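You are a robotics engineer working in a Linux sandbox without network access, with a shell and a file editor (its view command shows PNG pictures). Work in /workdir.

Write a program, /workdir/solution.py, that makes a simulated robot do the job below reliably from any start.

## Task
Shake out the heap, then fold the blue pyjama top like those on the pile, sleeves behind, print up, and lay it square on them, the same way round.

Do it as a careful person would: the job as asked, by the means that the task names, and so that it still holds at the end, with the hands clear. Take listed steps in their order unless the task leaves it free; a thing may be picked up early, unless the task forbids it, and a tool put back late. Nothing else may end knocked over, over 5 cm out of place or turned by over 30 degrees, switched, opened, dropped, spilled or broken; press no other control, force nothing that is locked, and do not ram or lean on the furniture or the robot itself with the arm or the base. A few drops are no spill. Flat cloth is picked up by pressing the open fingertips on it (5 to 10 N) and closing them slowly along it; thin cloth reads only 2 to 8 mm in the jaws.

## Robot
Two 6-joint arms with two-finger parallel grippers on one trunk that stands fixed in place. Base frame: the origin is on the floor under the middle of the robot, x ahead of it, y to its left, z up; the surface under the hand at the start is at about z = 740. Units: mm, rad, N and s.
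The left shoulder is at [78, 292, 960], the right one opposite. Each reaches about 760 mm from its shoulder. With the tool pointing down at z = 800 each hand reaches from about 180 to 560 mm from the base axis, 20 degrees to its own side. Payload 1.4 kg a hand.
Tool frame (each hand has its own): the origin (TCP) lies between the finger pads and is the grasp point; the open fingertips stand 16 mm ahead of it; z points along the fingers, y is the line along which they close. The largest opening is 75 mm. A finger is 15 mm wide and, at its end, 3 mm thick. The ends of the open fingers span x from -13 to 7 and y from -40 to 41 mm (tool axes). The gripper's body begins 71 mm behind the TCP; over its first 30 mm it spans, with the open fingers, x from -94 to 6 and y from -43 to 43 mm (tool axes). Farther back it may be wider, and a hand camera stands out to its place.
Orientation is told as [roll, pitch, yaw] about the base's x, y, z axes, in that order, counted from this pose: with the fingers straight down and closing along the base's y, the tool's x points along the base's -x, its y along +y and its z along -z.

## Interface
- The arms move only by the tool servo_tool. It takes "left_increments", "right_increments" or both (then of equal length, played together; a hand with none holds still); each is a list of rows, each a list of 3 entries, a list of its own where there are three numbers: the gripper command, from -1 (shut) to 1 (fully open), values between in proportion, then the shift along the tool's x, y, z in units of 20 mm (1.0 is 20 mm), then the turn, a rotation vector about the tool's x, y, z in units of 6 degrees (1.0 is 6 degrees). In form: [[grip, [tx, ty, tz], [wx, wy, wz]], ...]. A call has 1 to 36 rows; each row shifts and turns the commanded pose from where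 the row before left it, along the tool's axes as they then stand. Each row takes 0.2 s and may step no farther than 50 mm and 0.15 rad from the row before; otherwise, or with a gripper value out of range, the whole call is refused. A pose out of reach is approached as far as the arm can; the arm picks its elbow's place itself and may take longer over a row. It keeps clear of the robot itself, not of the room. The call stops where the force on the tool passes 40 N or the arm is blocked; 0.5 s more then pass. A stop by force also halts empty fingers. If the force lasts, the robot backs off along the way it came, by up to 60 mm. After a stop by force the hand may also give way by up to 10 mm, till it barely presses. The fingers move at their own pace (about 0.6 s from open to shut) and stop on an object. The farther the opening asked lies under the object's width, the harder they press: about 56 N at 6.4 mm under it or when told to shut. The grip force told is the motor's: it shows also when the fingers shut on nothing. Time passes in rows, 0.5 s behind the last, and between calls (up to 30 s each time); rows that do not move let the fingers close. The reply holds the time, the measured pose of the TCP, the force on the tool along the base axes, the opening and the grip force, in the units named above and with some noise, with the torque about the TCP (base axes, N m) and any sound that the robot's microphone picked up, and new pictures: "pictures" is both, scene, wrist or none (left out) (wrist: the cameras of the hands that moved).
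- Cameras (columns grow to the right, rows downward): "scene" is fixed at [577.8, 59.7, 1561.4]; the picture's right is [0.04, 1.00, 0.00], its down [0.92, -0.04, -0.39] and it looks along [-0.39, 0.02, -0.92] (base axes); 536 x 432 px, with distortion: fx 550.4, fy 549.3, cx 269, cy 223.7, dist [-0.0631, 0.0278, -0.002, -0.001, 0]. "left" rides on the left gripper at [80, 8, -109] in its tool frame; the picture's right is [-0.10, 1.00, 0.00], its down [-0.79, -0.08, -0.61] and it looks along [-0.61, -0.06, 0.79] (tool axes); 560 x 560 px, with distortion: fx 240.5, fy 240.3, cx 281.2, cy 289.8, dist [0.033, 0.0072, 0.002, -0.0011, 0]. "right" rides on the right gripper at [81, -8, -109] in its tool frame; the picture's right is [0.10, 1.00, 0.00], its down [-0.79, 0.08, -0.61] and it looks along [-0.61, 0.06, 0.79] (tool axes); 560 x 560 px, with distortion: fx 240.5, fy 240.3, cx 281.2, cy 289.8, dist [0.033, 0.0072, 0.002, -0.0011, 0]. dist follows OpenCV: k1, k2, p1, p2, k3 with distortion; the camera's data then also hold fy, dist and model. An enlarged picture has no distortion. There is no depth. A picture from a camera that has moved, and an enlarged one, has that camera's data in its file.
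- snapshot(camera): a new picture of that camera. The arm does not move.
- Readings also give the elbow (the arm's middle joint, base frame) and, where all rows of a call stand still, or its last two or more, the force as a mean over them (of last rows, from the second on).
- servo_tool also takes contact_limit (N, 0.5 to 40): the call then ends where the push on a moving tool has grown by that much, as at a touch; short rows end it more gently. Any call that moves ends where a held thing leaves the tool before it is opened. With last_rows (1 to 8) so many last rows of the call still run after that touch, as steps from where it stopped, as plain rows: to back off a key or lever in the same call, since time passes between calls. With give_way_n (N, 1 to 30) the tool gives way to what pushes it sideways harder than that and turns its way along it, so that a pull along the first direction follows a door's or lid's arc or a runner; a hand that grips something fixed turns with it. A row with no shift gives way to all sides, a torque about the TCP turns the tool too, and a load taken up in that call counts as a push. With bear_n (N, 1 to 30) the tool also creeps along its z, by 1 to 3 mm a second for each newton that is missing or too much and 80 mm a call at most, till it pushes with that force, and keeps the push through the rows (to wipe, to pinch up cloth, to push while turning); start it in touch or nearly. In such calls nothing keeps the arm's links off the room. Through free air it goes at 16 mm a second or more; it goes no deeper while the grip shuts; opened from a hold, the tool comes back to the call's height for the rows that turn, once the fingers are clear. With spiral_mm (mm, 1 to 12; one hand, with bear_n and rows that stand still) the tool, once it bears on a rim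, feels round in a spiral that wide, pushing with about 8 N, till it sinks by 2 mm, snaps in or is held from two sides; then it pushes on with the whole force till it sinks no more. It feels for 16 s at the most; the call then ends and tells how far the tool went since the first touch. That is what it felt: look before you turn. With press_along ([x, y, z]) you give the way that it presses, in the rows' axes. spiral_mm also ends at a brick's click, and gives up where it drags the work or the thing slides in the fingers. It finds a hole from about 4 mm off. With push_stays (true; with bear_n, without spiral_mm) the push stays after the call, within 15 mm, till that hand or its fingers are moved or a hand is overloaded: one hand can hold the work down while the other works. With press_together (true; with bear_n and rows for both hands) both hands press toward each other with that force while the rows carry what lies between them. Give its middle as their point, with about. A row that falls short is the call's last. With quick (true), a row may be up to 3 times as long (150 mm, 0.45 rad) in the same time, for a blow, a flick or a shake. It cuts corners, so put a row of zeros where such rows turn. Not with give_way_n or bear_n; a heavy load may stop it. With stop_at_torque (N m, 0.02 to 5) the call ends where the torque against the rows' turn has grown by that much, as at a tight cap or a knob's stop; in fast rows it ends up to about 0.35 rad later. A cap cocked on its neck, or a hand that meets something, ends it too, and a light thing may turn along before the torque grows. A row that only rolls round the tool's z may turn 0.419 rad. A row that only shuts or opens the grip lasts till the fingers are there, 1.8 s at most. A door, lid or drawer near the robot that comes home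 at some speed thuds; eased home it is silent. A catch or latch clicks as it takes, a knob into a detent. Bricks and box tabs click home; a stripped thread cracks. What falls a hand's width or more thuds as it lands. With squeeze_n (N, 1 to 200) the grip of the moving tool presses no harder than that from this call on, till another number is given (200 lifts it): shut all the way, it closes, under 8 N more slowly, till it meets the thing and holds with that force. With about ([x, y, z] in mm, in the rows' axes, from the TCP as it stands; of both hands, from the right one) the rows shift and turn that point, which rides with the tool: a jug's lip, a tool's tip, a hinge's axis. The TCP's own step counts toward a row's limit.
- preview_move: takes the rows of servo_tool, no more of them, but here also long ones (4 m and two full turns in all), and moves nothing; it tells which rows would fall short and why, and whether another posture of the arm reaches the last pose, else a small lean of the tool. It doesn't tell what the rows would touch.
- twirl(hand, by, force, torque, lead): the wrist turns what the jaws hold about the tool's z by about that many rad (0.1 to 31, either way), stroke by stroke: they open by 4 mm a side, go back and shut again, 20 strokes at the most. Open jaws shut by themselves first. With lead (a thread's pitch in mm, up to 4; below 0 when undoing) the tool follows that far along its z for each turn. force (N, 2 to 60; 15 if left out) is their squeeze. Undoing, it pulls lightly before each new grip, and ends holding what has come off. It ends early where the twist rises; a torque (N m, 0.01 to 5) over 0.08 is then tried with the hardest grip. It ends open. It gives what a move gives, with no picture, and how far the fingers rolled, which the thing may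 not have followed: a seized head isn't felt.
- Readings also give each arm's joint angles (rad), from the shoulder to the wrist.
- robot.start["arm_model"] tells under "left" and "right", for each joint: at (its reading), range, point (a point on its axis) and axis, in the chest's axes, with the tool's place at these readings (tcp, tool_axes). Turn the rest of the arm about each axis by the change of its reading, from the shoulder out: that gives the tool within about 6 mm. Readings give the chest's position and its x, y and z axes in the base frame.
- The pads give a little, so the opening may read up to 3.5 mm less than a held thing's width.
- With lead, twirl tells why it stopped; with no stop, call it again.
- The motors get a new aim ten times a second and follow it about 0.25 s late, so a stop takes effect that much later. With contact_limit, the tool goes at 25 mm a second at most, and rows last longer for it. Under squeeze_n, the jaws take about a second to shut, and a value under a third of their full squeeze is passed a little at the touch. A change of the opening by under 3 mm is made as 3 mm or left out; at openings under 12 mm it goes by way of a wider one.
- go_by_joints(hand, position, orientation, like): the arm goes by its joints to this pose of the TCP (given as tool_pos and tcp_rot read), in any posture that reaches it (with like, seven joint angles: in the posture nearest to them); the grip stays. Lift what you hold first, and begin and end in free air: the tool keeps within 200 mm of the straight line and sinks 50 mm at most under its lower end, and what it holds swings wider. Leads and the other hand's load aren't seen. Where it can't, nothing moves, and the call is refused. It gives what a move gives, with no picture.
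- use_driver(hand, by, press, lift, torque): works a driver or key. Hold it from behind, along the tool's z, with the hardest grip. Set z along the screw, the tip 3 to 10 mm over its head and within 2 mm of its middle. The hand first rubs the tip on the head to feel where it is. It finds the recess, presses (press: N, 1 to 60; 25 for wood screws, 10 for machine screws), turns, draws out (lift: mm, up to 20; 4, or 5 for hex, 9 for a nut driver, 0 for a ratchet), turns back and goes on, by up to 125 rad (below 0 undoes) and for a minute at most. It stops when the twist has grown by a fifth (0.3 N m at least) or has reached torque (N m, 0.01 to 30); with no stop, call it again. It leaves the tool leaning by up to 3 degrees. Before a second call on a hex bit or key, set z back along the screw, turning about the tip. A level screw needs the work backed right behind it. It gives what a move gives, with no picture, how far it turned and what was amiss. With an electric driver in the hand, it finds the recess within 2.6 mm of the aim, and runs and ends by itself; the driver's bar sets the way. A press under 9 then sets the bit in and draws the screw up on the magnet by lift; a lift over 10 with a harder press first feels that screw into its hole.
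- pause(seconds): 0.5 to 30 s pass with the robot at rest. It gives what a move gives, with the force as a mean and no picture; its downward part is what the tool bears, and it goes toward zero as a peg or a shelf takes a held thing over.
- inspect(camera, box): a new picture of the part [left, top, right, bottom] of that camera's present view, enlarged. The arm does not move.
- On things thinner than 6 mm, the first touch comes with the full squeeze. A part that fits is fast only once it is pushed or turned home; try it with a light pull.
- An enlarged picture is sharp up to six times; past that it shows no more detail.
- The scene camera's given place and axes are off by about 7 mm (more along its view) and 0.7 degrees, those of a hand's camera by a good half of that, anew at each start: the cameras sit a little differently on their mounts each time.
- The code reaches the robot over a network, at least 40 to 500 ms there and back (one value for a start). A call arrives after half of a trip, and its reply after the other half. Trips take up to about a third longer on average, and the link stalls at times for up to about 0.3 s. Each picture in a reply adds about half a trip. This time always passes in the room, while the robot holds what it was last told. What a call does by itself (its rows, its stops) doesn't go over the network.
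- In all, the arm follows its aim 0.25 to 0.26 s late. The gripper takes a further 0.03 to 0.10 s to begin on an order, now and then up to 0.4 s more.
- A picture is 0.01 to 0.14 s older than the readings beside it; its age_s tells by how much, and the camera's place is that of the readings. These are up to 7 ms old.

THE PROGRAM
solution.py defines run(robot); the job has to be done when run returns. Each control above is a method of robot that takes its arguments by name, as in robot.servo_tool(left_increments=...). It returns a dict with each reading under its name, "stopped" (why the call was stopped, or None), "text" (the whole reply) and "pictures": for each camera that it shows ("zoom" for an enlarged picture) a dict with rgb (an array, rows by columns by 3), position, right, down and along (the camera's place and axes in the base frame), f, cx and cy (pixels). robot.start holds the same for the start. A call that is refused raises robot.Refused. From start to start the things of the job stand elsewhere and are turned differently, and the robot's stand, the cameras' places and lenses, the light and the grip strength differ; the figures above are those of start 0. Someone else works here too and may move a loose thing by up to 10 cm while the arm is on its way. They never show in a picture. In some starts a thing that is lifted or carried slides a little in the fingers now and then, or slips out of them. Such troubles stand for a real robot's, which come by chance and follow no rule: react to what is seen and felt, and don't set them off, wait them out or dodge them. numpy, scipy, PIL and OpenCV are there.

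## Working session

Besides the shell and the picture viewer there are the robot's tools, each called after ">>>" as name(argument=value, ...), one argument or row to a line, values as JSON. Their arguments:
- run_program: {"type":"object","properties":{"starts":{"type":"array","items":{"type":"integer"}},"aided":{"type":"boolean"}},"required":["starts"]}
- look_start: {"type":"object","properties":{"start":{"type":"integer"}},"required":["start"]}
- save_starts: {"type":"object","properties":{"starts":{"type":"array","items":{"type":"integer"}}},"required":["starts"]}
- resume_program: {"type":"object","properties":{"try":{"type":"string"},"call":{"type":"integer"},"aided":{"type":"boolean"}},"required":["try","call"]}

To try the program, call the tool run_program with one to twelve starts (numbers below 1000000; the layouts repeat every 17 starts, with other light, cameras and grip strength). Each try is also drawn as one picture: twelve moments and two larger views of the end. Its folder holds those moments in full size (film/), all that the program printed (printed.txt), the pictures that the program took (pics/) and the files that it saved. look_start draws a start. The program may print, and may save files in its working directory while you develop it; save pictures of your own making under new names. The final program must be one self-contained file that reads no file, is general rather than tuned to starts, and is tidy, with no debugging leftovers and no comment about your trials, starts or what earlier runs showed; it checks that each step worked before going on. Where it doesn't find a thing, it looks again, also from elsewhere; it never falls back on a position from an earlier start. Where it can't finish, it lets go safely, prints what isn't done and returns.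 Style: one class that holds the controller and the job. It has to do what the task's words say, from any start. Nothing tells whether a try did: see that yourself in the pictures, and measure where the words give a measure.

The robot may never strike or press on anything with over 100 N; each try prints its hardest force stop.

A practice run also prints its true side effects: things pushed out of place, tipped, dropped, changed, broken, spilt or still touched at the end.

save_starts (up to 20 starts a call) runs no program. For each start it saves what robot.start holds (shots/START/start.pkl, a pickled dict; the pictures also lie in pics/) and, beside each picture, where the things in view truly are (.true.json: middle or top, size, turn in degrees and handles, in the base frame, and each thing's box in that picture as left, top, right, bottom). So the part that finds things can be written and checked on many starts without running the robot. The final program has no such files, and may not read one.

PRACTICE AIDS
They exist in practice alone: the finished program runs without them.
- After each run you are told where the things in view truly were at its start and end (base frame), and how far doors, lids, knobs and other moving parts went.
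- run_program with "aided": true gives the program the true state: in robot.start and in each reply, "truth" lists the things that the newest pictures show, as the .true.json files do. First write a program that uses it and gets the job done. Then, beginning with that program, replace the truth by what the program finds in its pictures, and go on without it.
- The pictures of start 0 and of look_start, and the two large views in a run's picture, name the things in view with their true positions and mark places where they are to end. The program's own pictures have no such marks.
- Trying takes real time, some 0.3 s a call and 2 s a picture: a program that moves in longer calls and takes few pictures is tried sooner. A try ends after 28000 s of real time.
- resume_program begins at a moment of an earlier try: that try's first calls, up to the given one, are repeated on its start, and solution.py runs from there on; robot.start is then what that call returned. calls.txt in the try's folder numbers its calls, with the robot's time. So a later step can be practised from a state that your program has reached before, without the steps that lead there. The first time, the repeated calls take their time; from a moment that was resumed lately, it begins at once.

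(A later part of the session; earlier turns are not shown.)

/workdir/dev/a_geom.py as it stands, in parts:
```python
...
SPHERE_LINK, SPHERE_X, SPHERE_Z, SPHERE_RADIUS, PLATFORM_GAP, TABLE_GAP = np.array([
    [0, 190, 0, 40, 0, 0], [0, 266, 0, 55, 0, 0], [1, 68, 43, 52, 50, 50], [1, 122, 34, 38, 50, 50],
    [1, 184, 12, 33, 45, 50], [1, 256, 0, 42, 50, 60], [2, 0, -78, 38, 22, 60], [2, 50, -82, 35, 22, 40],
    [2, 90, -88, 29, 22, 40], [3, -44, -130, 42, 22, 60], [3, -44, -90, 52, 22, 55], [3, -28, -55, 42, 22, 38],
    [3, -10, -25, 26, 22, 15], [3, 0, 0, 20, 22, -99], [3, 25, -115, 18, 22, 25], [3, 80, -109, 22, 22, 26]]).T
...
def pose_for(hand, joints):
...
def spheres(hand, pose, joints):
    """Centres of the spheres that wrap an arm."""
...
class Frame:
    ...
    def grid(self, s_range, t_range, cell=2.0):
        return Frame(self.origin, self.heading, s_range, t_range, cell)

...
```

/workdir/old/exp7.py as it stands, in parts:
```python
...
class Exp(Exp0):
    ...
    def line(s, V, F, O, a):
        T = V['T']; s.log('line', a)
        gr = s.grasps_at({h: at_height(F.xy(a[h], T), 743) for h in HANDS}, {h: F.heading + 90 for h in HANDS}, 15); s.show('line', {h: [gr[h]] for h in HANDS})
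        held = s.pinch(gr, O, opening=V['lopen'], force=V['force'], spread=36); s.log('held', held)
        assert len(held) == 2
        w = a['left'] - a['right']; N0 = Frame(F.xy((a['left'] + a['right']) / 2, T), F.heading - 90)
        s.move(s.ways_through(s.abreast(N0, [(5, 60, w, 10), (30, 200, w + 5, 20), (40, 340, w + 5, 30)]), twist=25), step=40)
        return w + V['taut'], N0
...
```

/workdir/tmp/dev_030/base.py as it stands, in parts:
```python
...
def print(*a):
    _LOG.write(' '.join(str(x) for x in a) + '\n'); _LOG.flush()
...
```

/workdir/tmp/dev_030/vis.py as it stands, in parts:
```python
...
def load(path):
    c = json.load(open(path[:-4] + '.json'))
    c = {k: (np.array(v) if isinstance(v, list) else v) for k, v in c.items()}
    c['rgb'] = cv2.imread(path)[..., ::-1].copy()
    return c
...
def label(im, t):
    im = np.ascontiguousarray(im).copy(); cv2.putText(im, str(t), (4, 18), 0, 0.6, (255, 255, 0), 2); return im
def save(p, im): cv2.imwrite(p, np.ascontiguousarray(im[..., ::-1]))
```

```bash
cd /workdir && export OMP_NUM_THREADS=1; cat > tmp/fitbody2.py <<'E'
exec(open('/workdir/dev/off.py').read())
B,FREE=pickle.load(open('tmp/body.pkl','rb'))
C=lambda L:np.array([spheres('right',pose_for('right',q),q) for q in L]); CB,CF=C(B),C(FREE)
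ims=[]
for ks in ([5],[6,7,8],[9],[10,11,12,13],[14,15]):
  for side in (0,1,2):
    im=np.full((300,300,3),255,np.uint8)
    for D,col in ((CF,(150,200,150)),(CB,(255,0,0))):
        p=D[:,ks].reshape(-1,3)
        if side==0: p=p[p[:,1]>-400]; u,v=p[:,0]-100,1080-p[:,2]
        elif side==1: p=p[p[:,0]<150]; u,v=-p[:,1]-330,1080-p[:,2]
        else: p=p[abs(p[:,2]-925)<25]; u,v=(p[:,0]+100)/2,(-p[:,1]-50)/2
        ok=(u>0)&(u<299)&(v>0)&(v<299); im[v[ok].astype(int),u[ok].astype(int)]=col
    if side<2: cv2.line(im,(0,145),(162 if side==0 else 164,145),(0,0,255),1)
    else: cv2.rectangle(im,(0,0),(181,222),(0,0,255),1)
    ims.append(label(cv2.resize(im,None,fx=1.3,fy=1.3,interpolation=cv2.INTER_NEAREST),str(ks)))
save('tmp/a.png',grid([ims[j*3+i] for i in range(3) for j in range(5)],5))
E
python3 tmp/fitbody2.py
```

```text
(no output)
```

View /workdir/tmp/a.png

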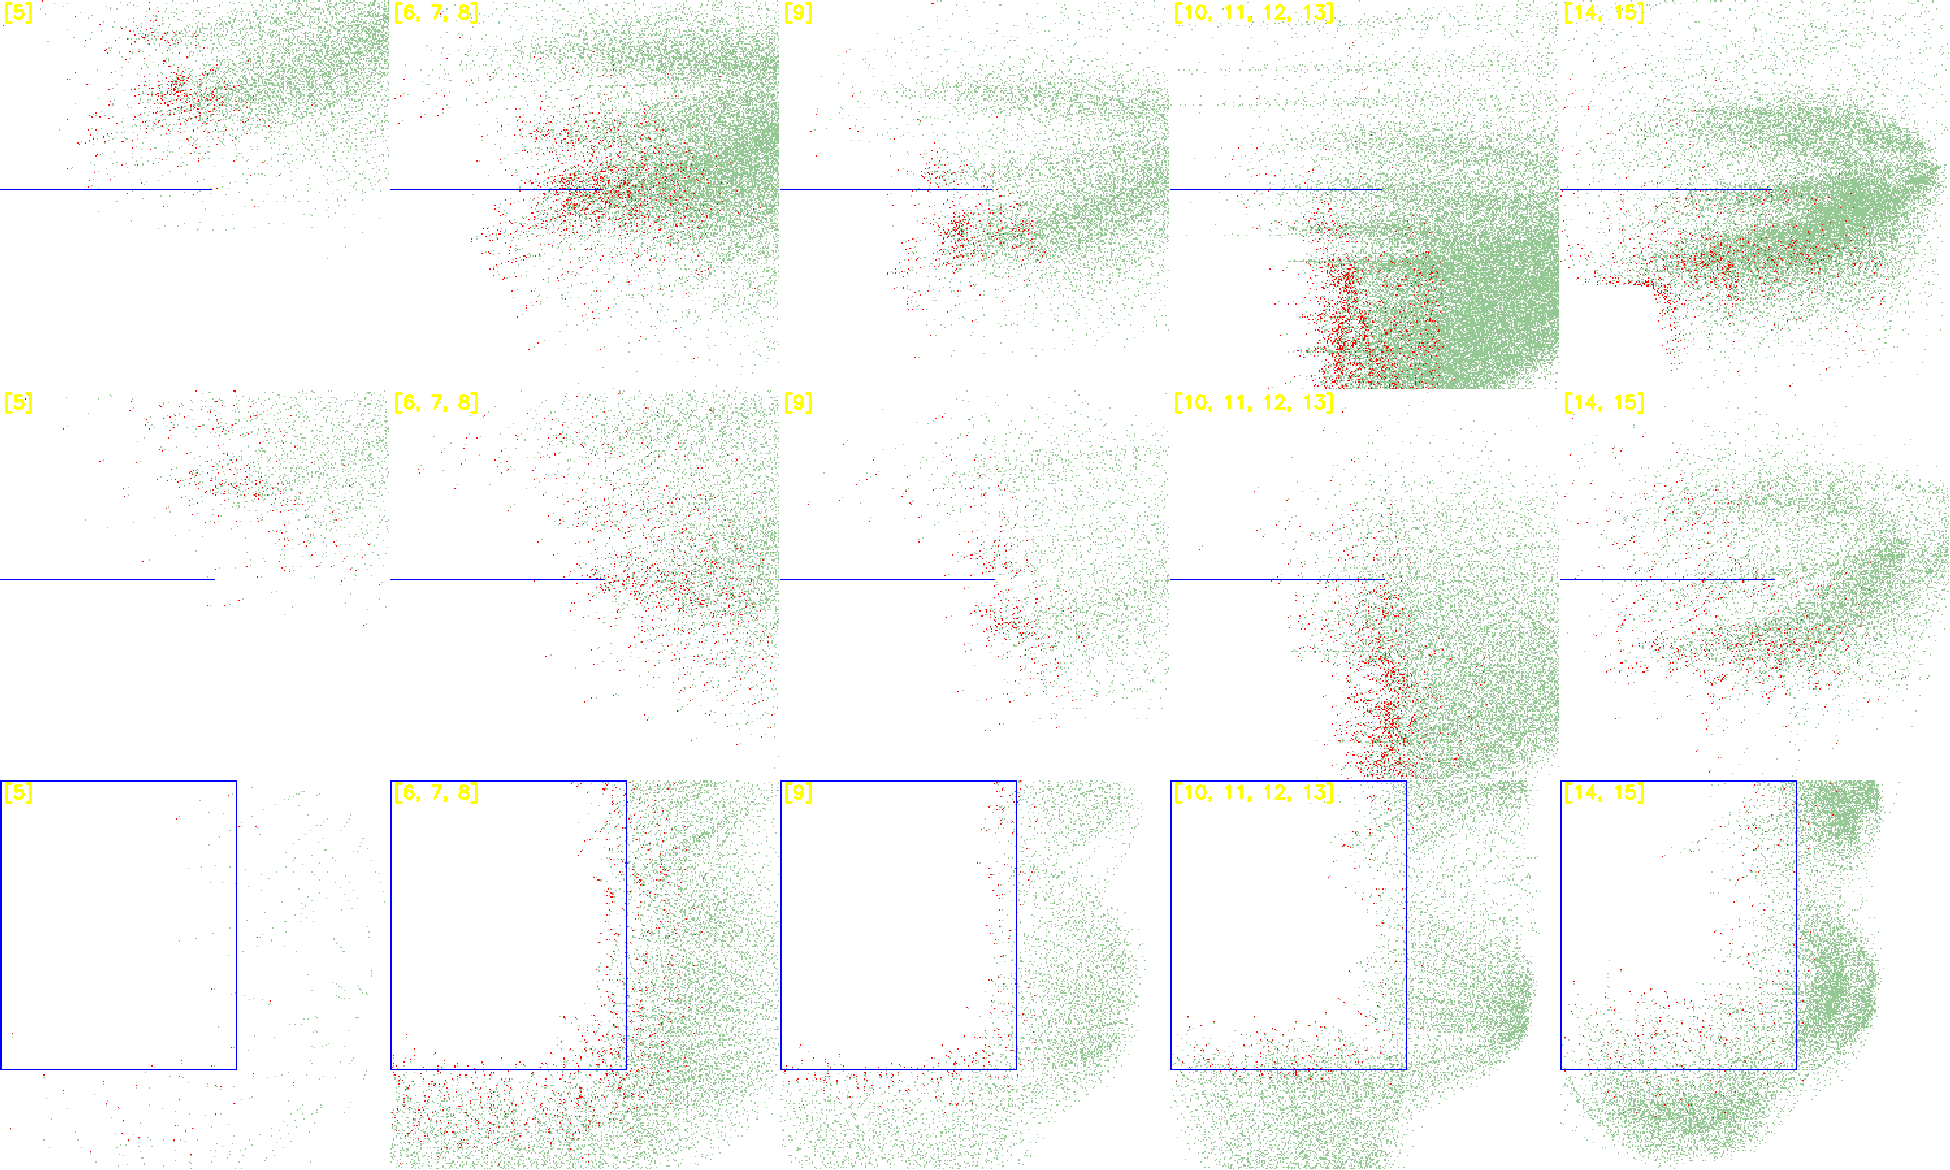

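```bash
cd /workdir && export OMP_NUM_THREADS=1; cat > tmp/fitbody3.py <<'E'
exec(open('/workdir/dev/off.py').read())
B,FREE=pickle.load(open('tmp/body.pkl','rb'))
C=lambda L:np.array([spheres('right',pose_for('right',q),q) for q in L]); CB,CF=C(B),C(FREE)
def clear(c,x):
    d=np.abs(c)-x
    return np.linalg.norm(np.maximum(d,0),axis=-1)+np.minimum(d.max(-1),0)
for nb in (1,2):
    g=lambda c,x:np.min([clear(c,x[3*i:3*i+3]) for i in range(nb)],axis=0)-x[3*nb:]
    x1=np.r_[[160,430,840,130,400,950][:3*nb],SPHERE_RADIUS+15]
    r=least_squares(lambda x:np.r_[g(CB,x).min(1)/4,np.minimum(g(CF,x).min(1),0)/6,(x-x1)/25],x1,loss='soft_l1'); x=r.x
    print(r.cost,x.round()); G=g(CB,x); print(np.percentile(G.min(1),[0,2,10,50,90,98,100]),np.percentile(g(CF,x).min(1),[0,1,5]))
    for k in range(16):
        m=G.argmin(1)==k
        if m.any(): print(k,SPHERE_X[k],SPHERE_Z[k],m.sum(),np.percentile(G[m,k],[0,10,50,90,100]))
    bad=np.argsort(-G.min(1))[:8]
    for b in bad: print(G[b].min().round(),CB[b,[5,6,8,9,13,15]].round().astype(int).tolist())
E
python3 tmp/fitbody3.py
```

```text
1311.9391711689063 [167. 432. 851.  55.  70.  67.  53.  48.  57.  27.  33.  44.  37.  60.  62.  34.  30.   6.  15.]
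[-38.2 -20.3  -8.7   1.5  12.5  38.3 109.3] [-37.6  -2.4  10.8]
6 0 -78 1 [-0.5 -0.5 -0.5 -0.5 -0.5]
10 -44 -90 152 [-35.9 -13.6   4.1  15.3  20. ]
11 -28 -55 331 [-32.1  -8.3   1.4   8.8  28.2]
13 0 0 104 [-36.3 -10.9   4.1  49.1 109.3]
15 80 -109 195 [-38.2  -4.2   0.4   8.9  19.4]
109.0 [[153, -319, 1162], [199, -329, 1102], [272, -344, 1152], [217, -340, 1078], [262, -368, 951], [146, -306, 980]]
103.0 [[117, -336, 1203], [151, -357, 1138], [219, -399, 1180], [159, -375, 1112], [176, -418, 983], [107, -308, 1020]]
94.0 [[163, -308, 1172], [200, -311, 1105], [282, -317, 1144], [217, -313, 1078], [247, -328, 945], [122, -329, 997]]
94.0 [[86, -383, 1187], [99, -422, 1123], [122, -498, 1166], [102, -440, 1097], [109, -478, 965], [82, -353, 1008]]
91.0 [[51, -413, 1176], [48, -451, 1110], [42, -532, 1150], [46, -469, 1083], [41, -501, 950], [58, -376, 998]]
83.0 [[108, -392, 1143], [130, -434, 1084], [165, -500, 1135], [134, -455, 1060], [142, -508, 934], [113, -379, 962]]
73.0 [[113, -380, 1179], [131, -408, 1110], [177, -479, 1144], [130, -426, 1083], [128, -459, 950], [121, -333, 998]]
71.0 [[89, -426, 1153], [97, -459, 1085], [116, -541, 1120], [96, -476, 1058], [93, -502, 923], [98, -379, 977]]
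1145.8262390544767 [ 167.  432.  849.   68.  356. 1003.   50.   70.   67.   53.   48.   53.   30.   36.   42.   25.   60.   62.   34.   25.   -1.   16.]
[-60.6 -21.2  -9.2   1.5  12.2  21.4  45.3] [-59.1  -2.4  11.2]
0 190 0 2 [-1.2  3.4 22.  40.7 45.3]
5 256 0 1 [-0.1 -0.1 -0.1 -0.1 -0.1]
6 0 -78 2 [-2.6 -1.4  3.3  7.9  9.1]
10 -44 -90 151 [-36.3 -13.8   4.3  15.4  23. ]
11 -28 -55 356 [-32.4  -8.3   1.3   9.2  29.9]
13 0 0 43 [-31.6 -11.2   3.   15.6  44.3]
15 80 -109 228 [-60.6  -4.7   0.3  10.4  38.4]
45.0 [[153, -319, 1162], [199, -329, 1102], [272, -344, 1152], [217, -340, 1078], [262, -368, 951], [146, -306, 980]]
44.0 [[260, -278, 1099], [264, -278, 1023], [354, -268, 1021], [267, -278, 991], [235, -279, 857], [146, -286, 958]]
38.0 [[163, -308, 1172], [200, -311, 1105], [282, -317, 1144], [217, -313, 1078], [247, -328, 945], [122, -329, 997]]
38.0 [[113, -380, 1179], [131, -408, 1110], [177, -479, 1144], [130, -426, 1083], [128, -459, 950], [121, -333, 998]]
35.0 [[108, -392, 1143], [130, -434, 1084], [165, -500, 1135], [134, -455, 1060], [142, -508, 934], [113, -379, 962]]
30.0 [[178, -469, 1093], [176, -467, 1017], [228, -541, 1007], [192, -456, 990], [224, -380, 881], [137, -344, 977]]
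28.0 [[88, -470, 1124], [91, -487, 1050], [106, -575, 1065], [90, -496, 1019], [91, -490, 882], [102, -384, 965]]
27.0 [[117, -336, 1203], [151, -357, 1138], [219, -399, 1180], [159, -375, 1112], [176, -418, 983], [107, -308, 1020]]
```

```bash
cd /workdir && export OMP_NUM_THREADS=1; cat > tmp/fitbody4.py <<'E'
exec(open('/workdir/dev/off.py').read())
B,FREE=pickle.load(open('tmp/body.pkl','rb'))
C=lambda L:np.array([spheres('right',pose_for('right',q),q) for q in L]); CB,CF=C(B),C(FREE)
low=CB[:,13,2]<900; CB=CB[low]
def clear(c,x):
    d=np.abs(c)-x
    return np.linalg.norm(np.maximum(d,0),axis=-1)+np.minimum(d.max(-1),0)
g=lambda c,x:clear(c,x[:3])-x[3:]
for name,sel in (('front',lambda c:c[:,13,1]>-380),('side',lambda c:c[:,13,0]<130),('all',lambda c:c[:,13,0]<1e9)):
    cb,cf=CB[sel(CB)],CF[sel(CF)]
    x1=np.r_[160,430,840,SPHERE_RADIUS+15]
    def f(x):
        e=g(cb,x).min(1); return np.r_[np.where(e>0,e*3,e)/6,(x-x1)/20]
    r=least_squares(f,x1,loss='soft_l1'); x=r.x
    print(name,len(cb),r.cost,x.round()); G=g(cb,x); print(np.percentile(G.min(1),[0,2,10,50,90,98,100]),np.percentile(g(cf,x).min(1),[0,1,5]))
    for k in range(16):
        m=G.argmin(1)==k
        if m.any(): print(k,SPHERE_X[k],SPHERE_Z[k],m.sum(),np.percentile(G[m,k],[0,10,50,90,100]))
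x=np.r_[165,432,850,60,60,60,60,60,60,55,55,55,65,78,72,52,40,30,30]; G=g(CB,x).min(1); print(np.percentile(G,[0,2,10,50,90,98,100]))
for b in np.argsort(-G)[:10]: print(G[b].round(),CB[b,[5,6,8,9,13,15]].round().astype(int).tolist())
for b in np.argsort(G)[:5]: print(G[b].round(),CB[b,[5,6,8,9,13,15]].round().astype(int).tolist())
E
python3 tmp/fitbody4.py
```

```text
front 359 307.9560282942492 [182. 410. 859.  55.  70.  67.  53.  48.  57.  15.  27.  41.  32.  56.  49.  27.  23.  16.   5.]
[-34.2 -28.3 -17.3  -3.    2.9   7.3  30.6] [-30.6  -6.4   6.5]
9 -44 -130 1 [-4.5 -4.5 -4.5 -4.5 -4.5]
10 -44 -90 159 [-34.2 -22.7  -4.6   3.2  11.8]
11 -28 -55 66 [-18.2 -10.9  -2.6   2.5  25.1]
12 -10 -25 2 [-3.2 -2.9 -1.8 -0.7 -0.4]
13 0 0 13 [-29.8 -23.   -5.8   2.4  30.6]
14 25 -115 3 [-8.1 -7.1 -3.1 -0.1  0.7]
15 80 -109 115 [-13.3  -8.   -2.2   1.5   7.6]
side 240 307.9628979014966 [164. 442. 864.  55.  70.  67.  53.  48.  57.  34.  50.  44.  44.  62.  57.  34.  30.  19.  11.]
[-47.2 -28.8 -17.5  -4.8   3.2  13.4  45.1] [-47.9 -15.3  -3.2]
6 0 -78 1 [-19.6 -19.6 -19.6 -19.6 -19.6]
10 -44 -90 51 [-34.3 -17.1  -5.4   3.3  12.8]
11 -28 -55 84 [-24.2 -13.9  -3.2   2.5  15.3]
12 -10 -25 1 [-1.3 -1.3 -1.3 -1.3 -1.3]
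13 0 0 65 [-42.3 -21.  -10.7   3.9  45.1]
14 25 -115 2 [-1.  -0.9 -0.9 -0.9 -0.9]
15 80 -109 36 [-47.2 -17.   -5.2   2.1  10.4]
all 768 855.5700073599394 [166. 433. 852.  55.  70.  67.  53.  48.  57.  31.  38.  44.  48.  72.  66.  38.  38.  18.  20.]
[-48.2 -30.1 -17.6  -5.    3.7   9.6  49.7] [-47.5 -10.3   3.5]
9 -44 -130 1 [-4.9 -4.9 -4.9 -4.9 -4.9]
10 -44 -90 247 [-48.2 -23.1  -5.4   3.9  15.2]
11 -28 -55 208 [-35.8 -12.8  -3.2   2.   23.8]
13 0 0 111 [-44.9 -23.1  -8.4   6.4  49.7]
15 80 -109 201 [-44.7 -10.6  -5.3   2.8  12.9]
[-53.1 -34.9 -22.5 -10.2  -1.1   6.8  49.6]
50.0 [[93, -425, 1118], [103, -463, 1054], [123, -541, 1094], [108, -479, 1027], [119, -511, 893], [79, -391, 942]]
34.0 [[-44, -445, 1106], [-52, -457, 1031], [-104, -530, 1042], [-40, -472, 1005], [26, -497, 887], [42, -387, 964]]
30.0 [[260, -278, 1099], [264, -278, 1023], [354, -268, 1021], [267, -278, 991], [235, -279, 857], [146, -286, 958]]
27.0 [[88, -470, 1124], [91, -487, 1050], [106, -575, 1065], [90, -496, 1019], [91, -490, 882], [102, -384, 965]]
22.0 [[32, -450, 1109], [27, -477, 1038], [12, -562, 1065], [6, -483, 1014], [-61, -474, 895], [24, -381, 943]]
20.0 [[178, -469, 1093], [176, -467, 1017], [228, -541, 1007], [192, -456, 990], [224, -380, 881], [137, -344, 977]]
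20.0 [[60, -476, 1135], [60, -486, 1059], [59, -576, 1065], [68, -491, 1028], [97, -470, 896], [73, -373, 987]]
12.0 [[91, -332, 1091], [110, -352, 1020], [170, -414, 1046], [127, -352, 992], [222, -327, 896], [220, -271, 1019]]
11.0 [[-31, -428, 1130], [-46, -449, 1059], [-96, -520, 1083], [-55, -457, 1029], [-64, -461, 892], [11, -373, 963]]
10.0 [[142, -585, 986], [132, -550, 919], [153, -623, 870], [126, -536, 890], [69, -507, 769], [20, -595, 859]]
-53.0 [[134, -490, 914], [130, -480, 841], [161, -562, 819], [152, -468, 819], [249, -396, 753], [217, -382, 884]]
-53.0 [[-59, -424, 1004], [-74, -441, 933], [-135, -505, 952], [-70, -457, 906], [-74, -487, 772], [-118, -372, 827]]
-52.0 [[-58, -458, 1011], [-62, -463, 936], [-117, -536, 936], [-50, -477, 909], [-30, -497, 775], [-113, -405, 828]]
-45.0 [[256, -385, 980], [240, -378, 907], [319, -412, 879], [233, -379, 876], [160, -384, 759], [107, -385, 884]]
-43.0 [[-64, -548, 966], [-53, -525, 895], [-90, -599, 858], [-53, -514, 864], [-56, -429, 756], [-65, -391, 886]]
```

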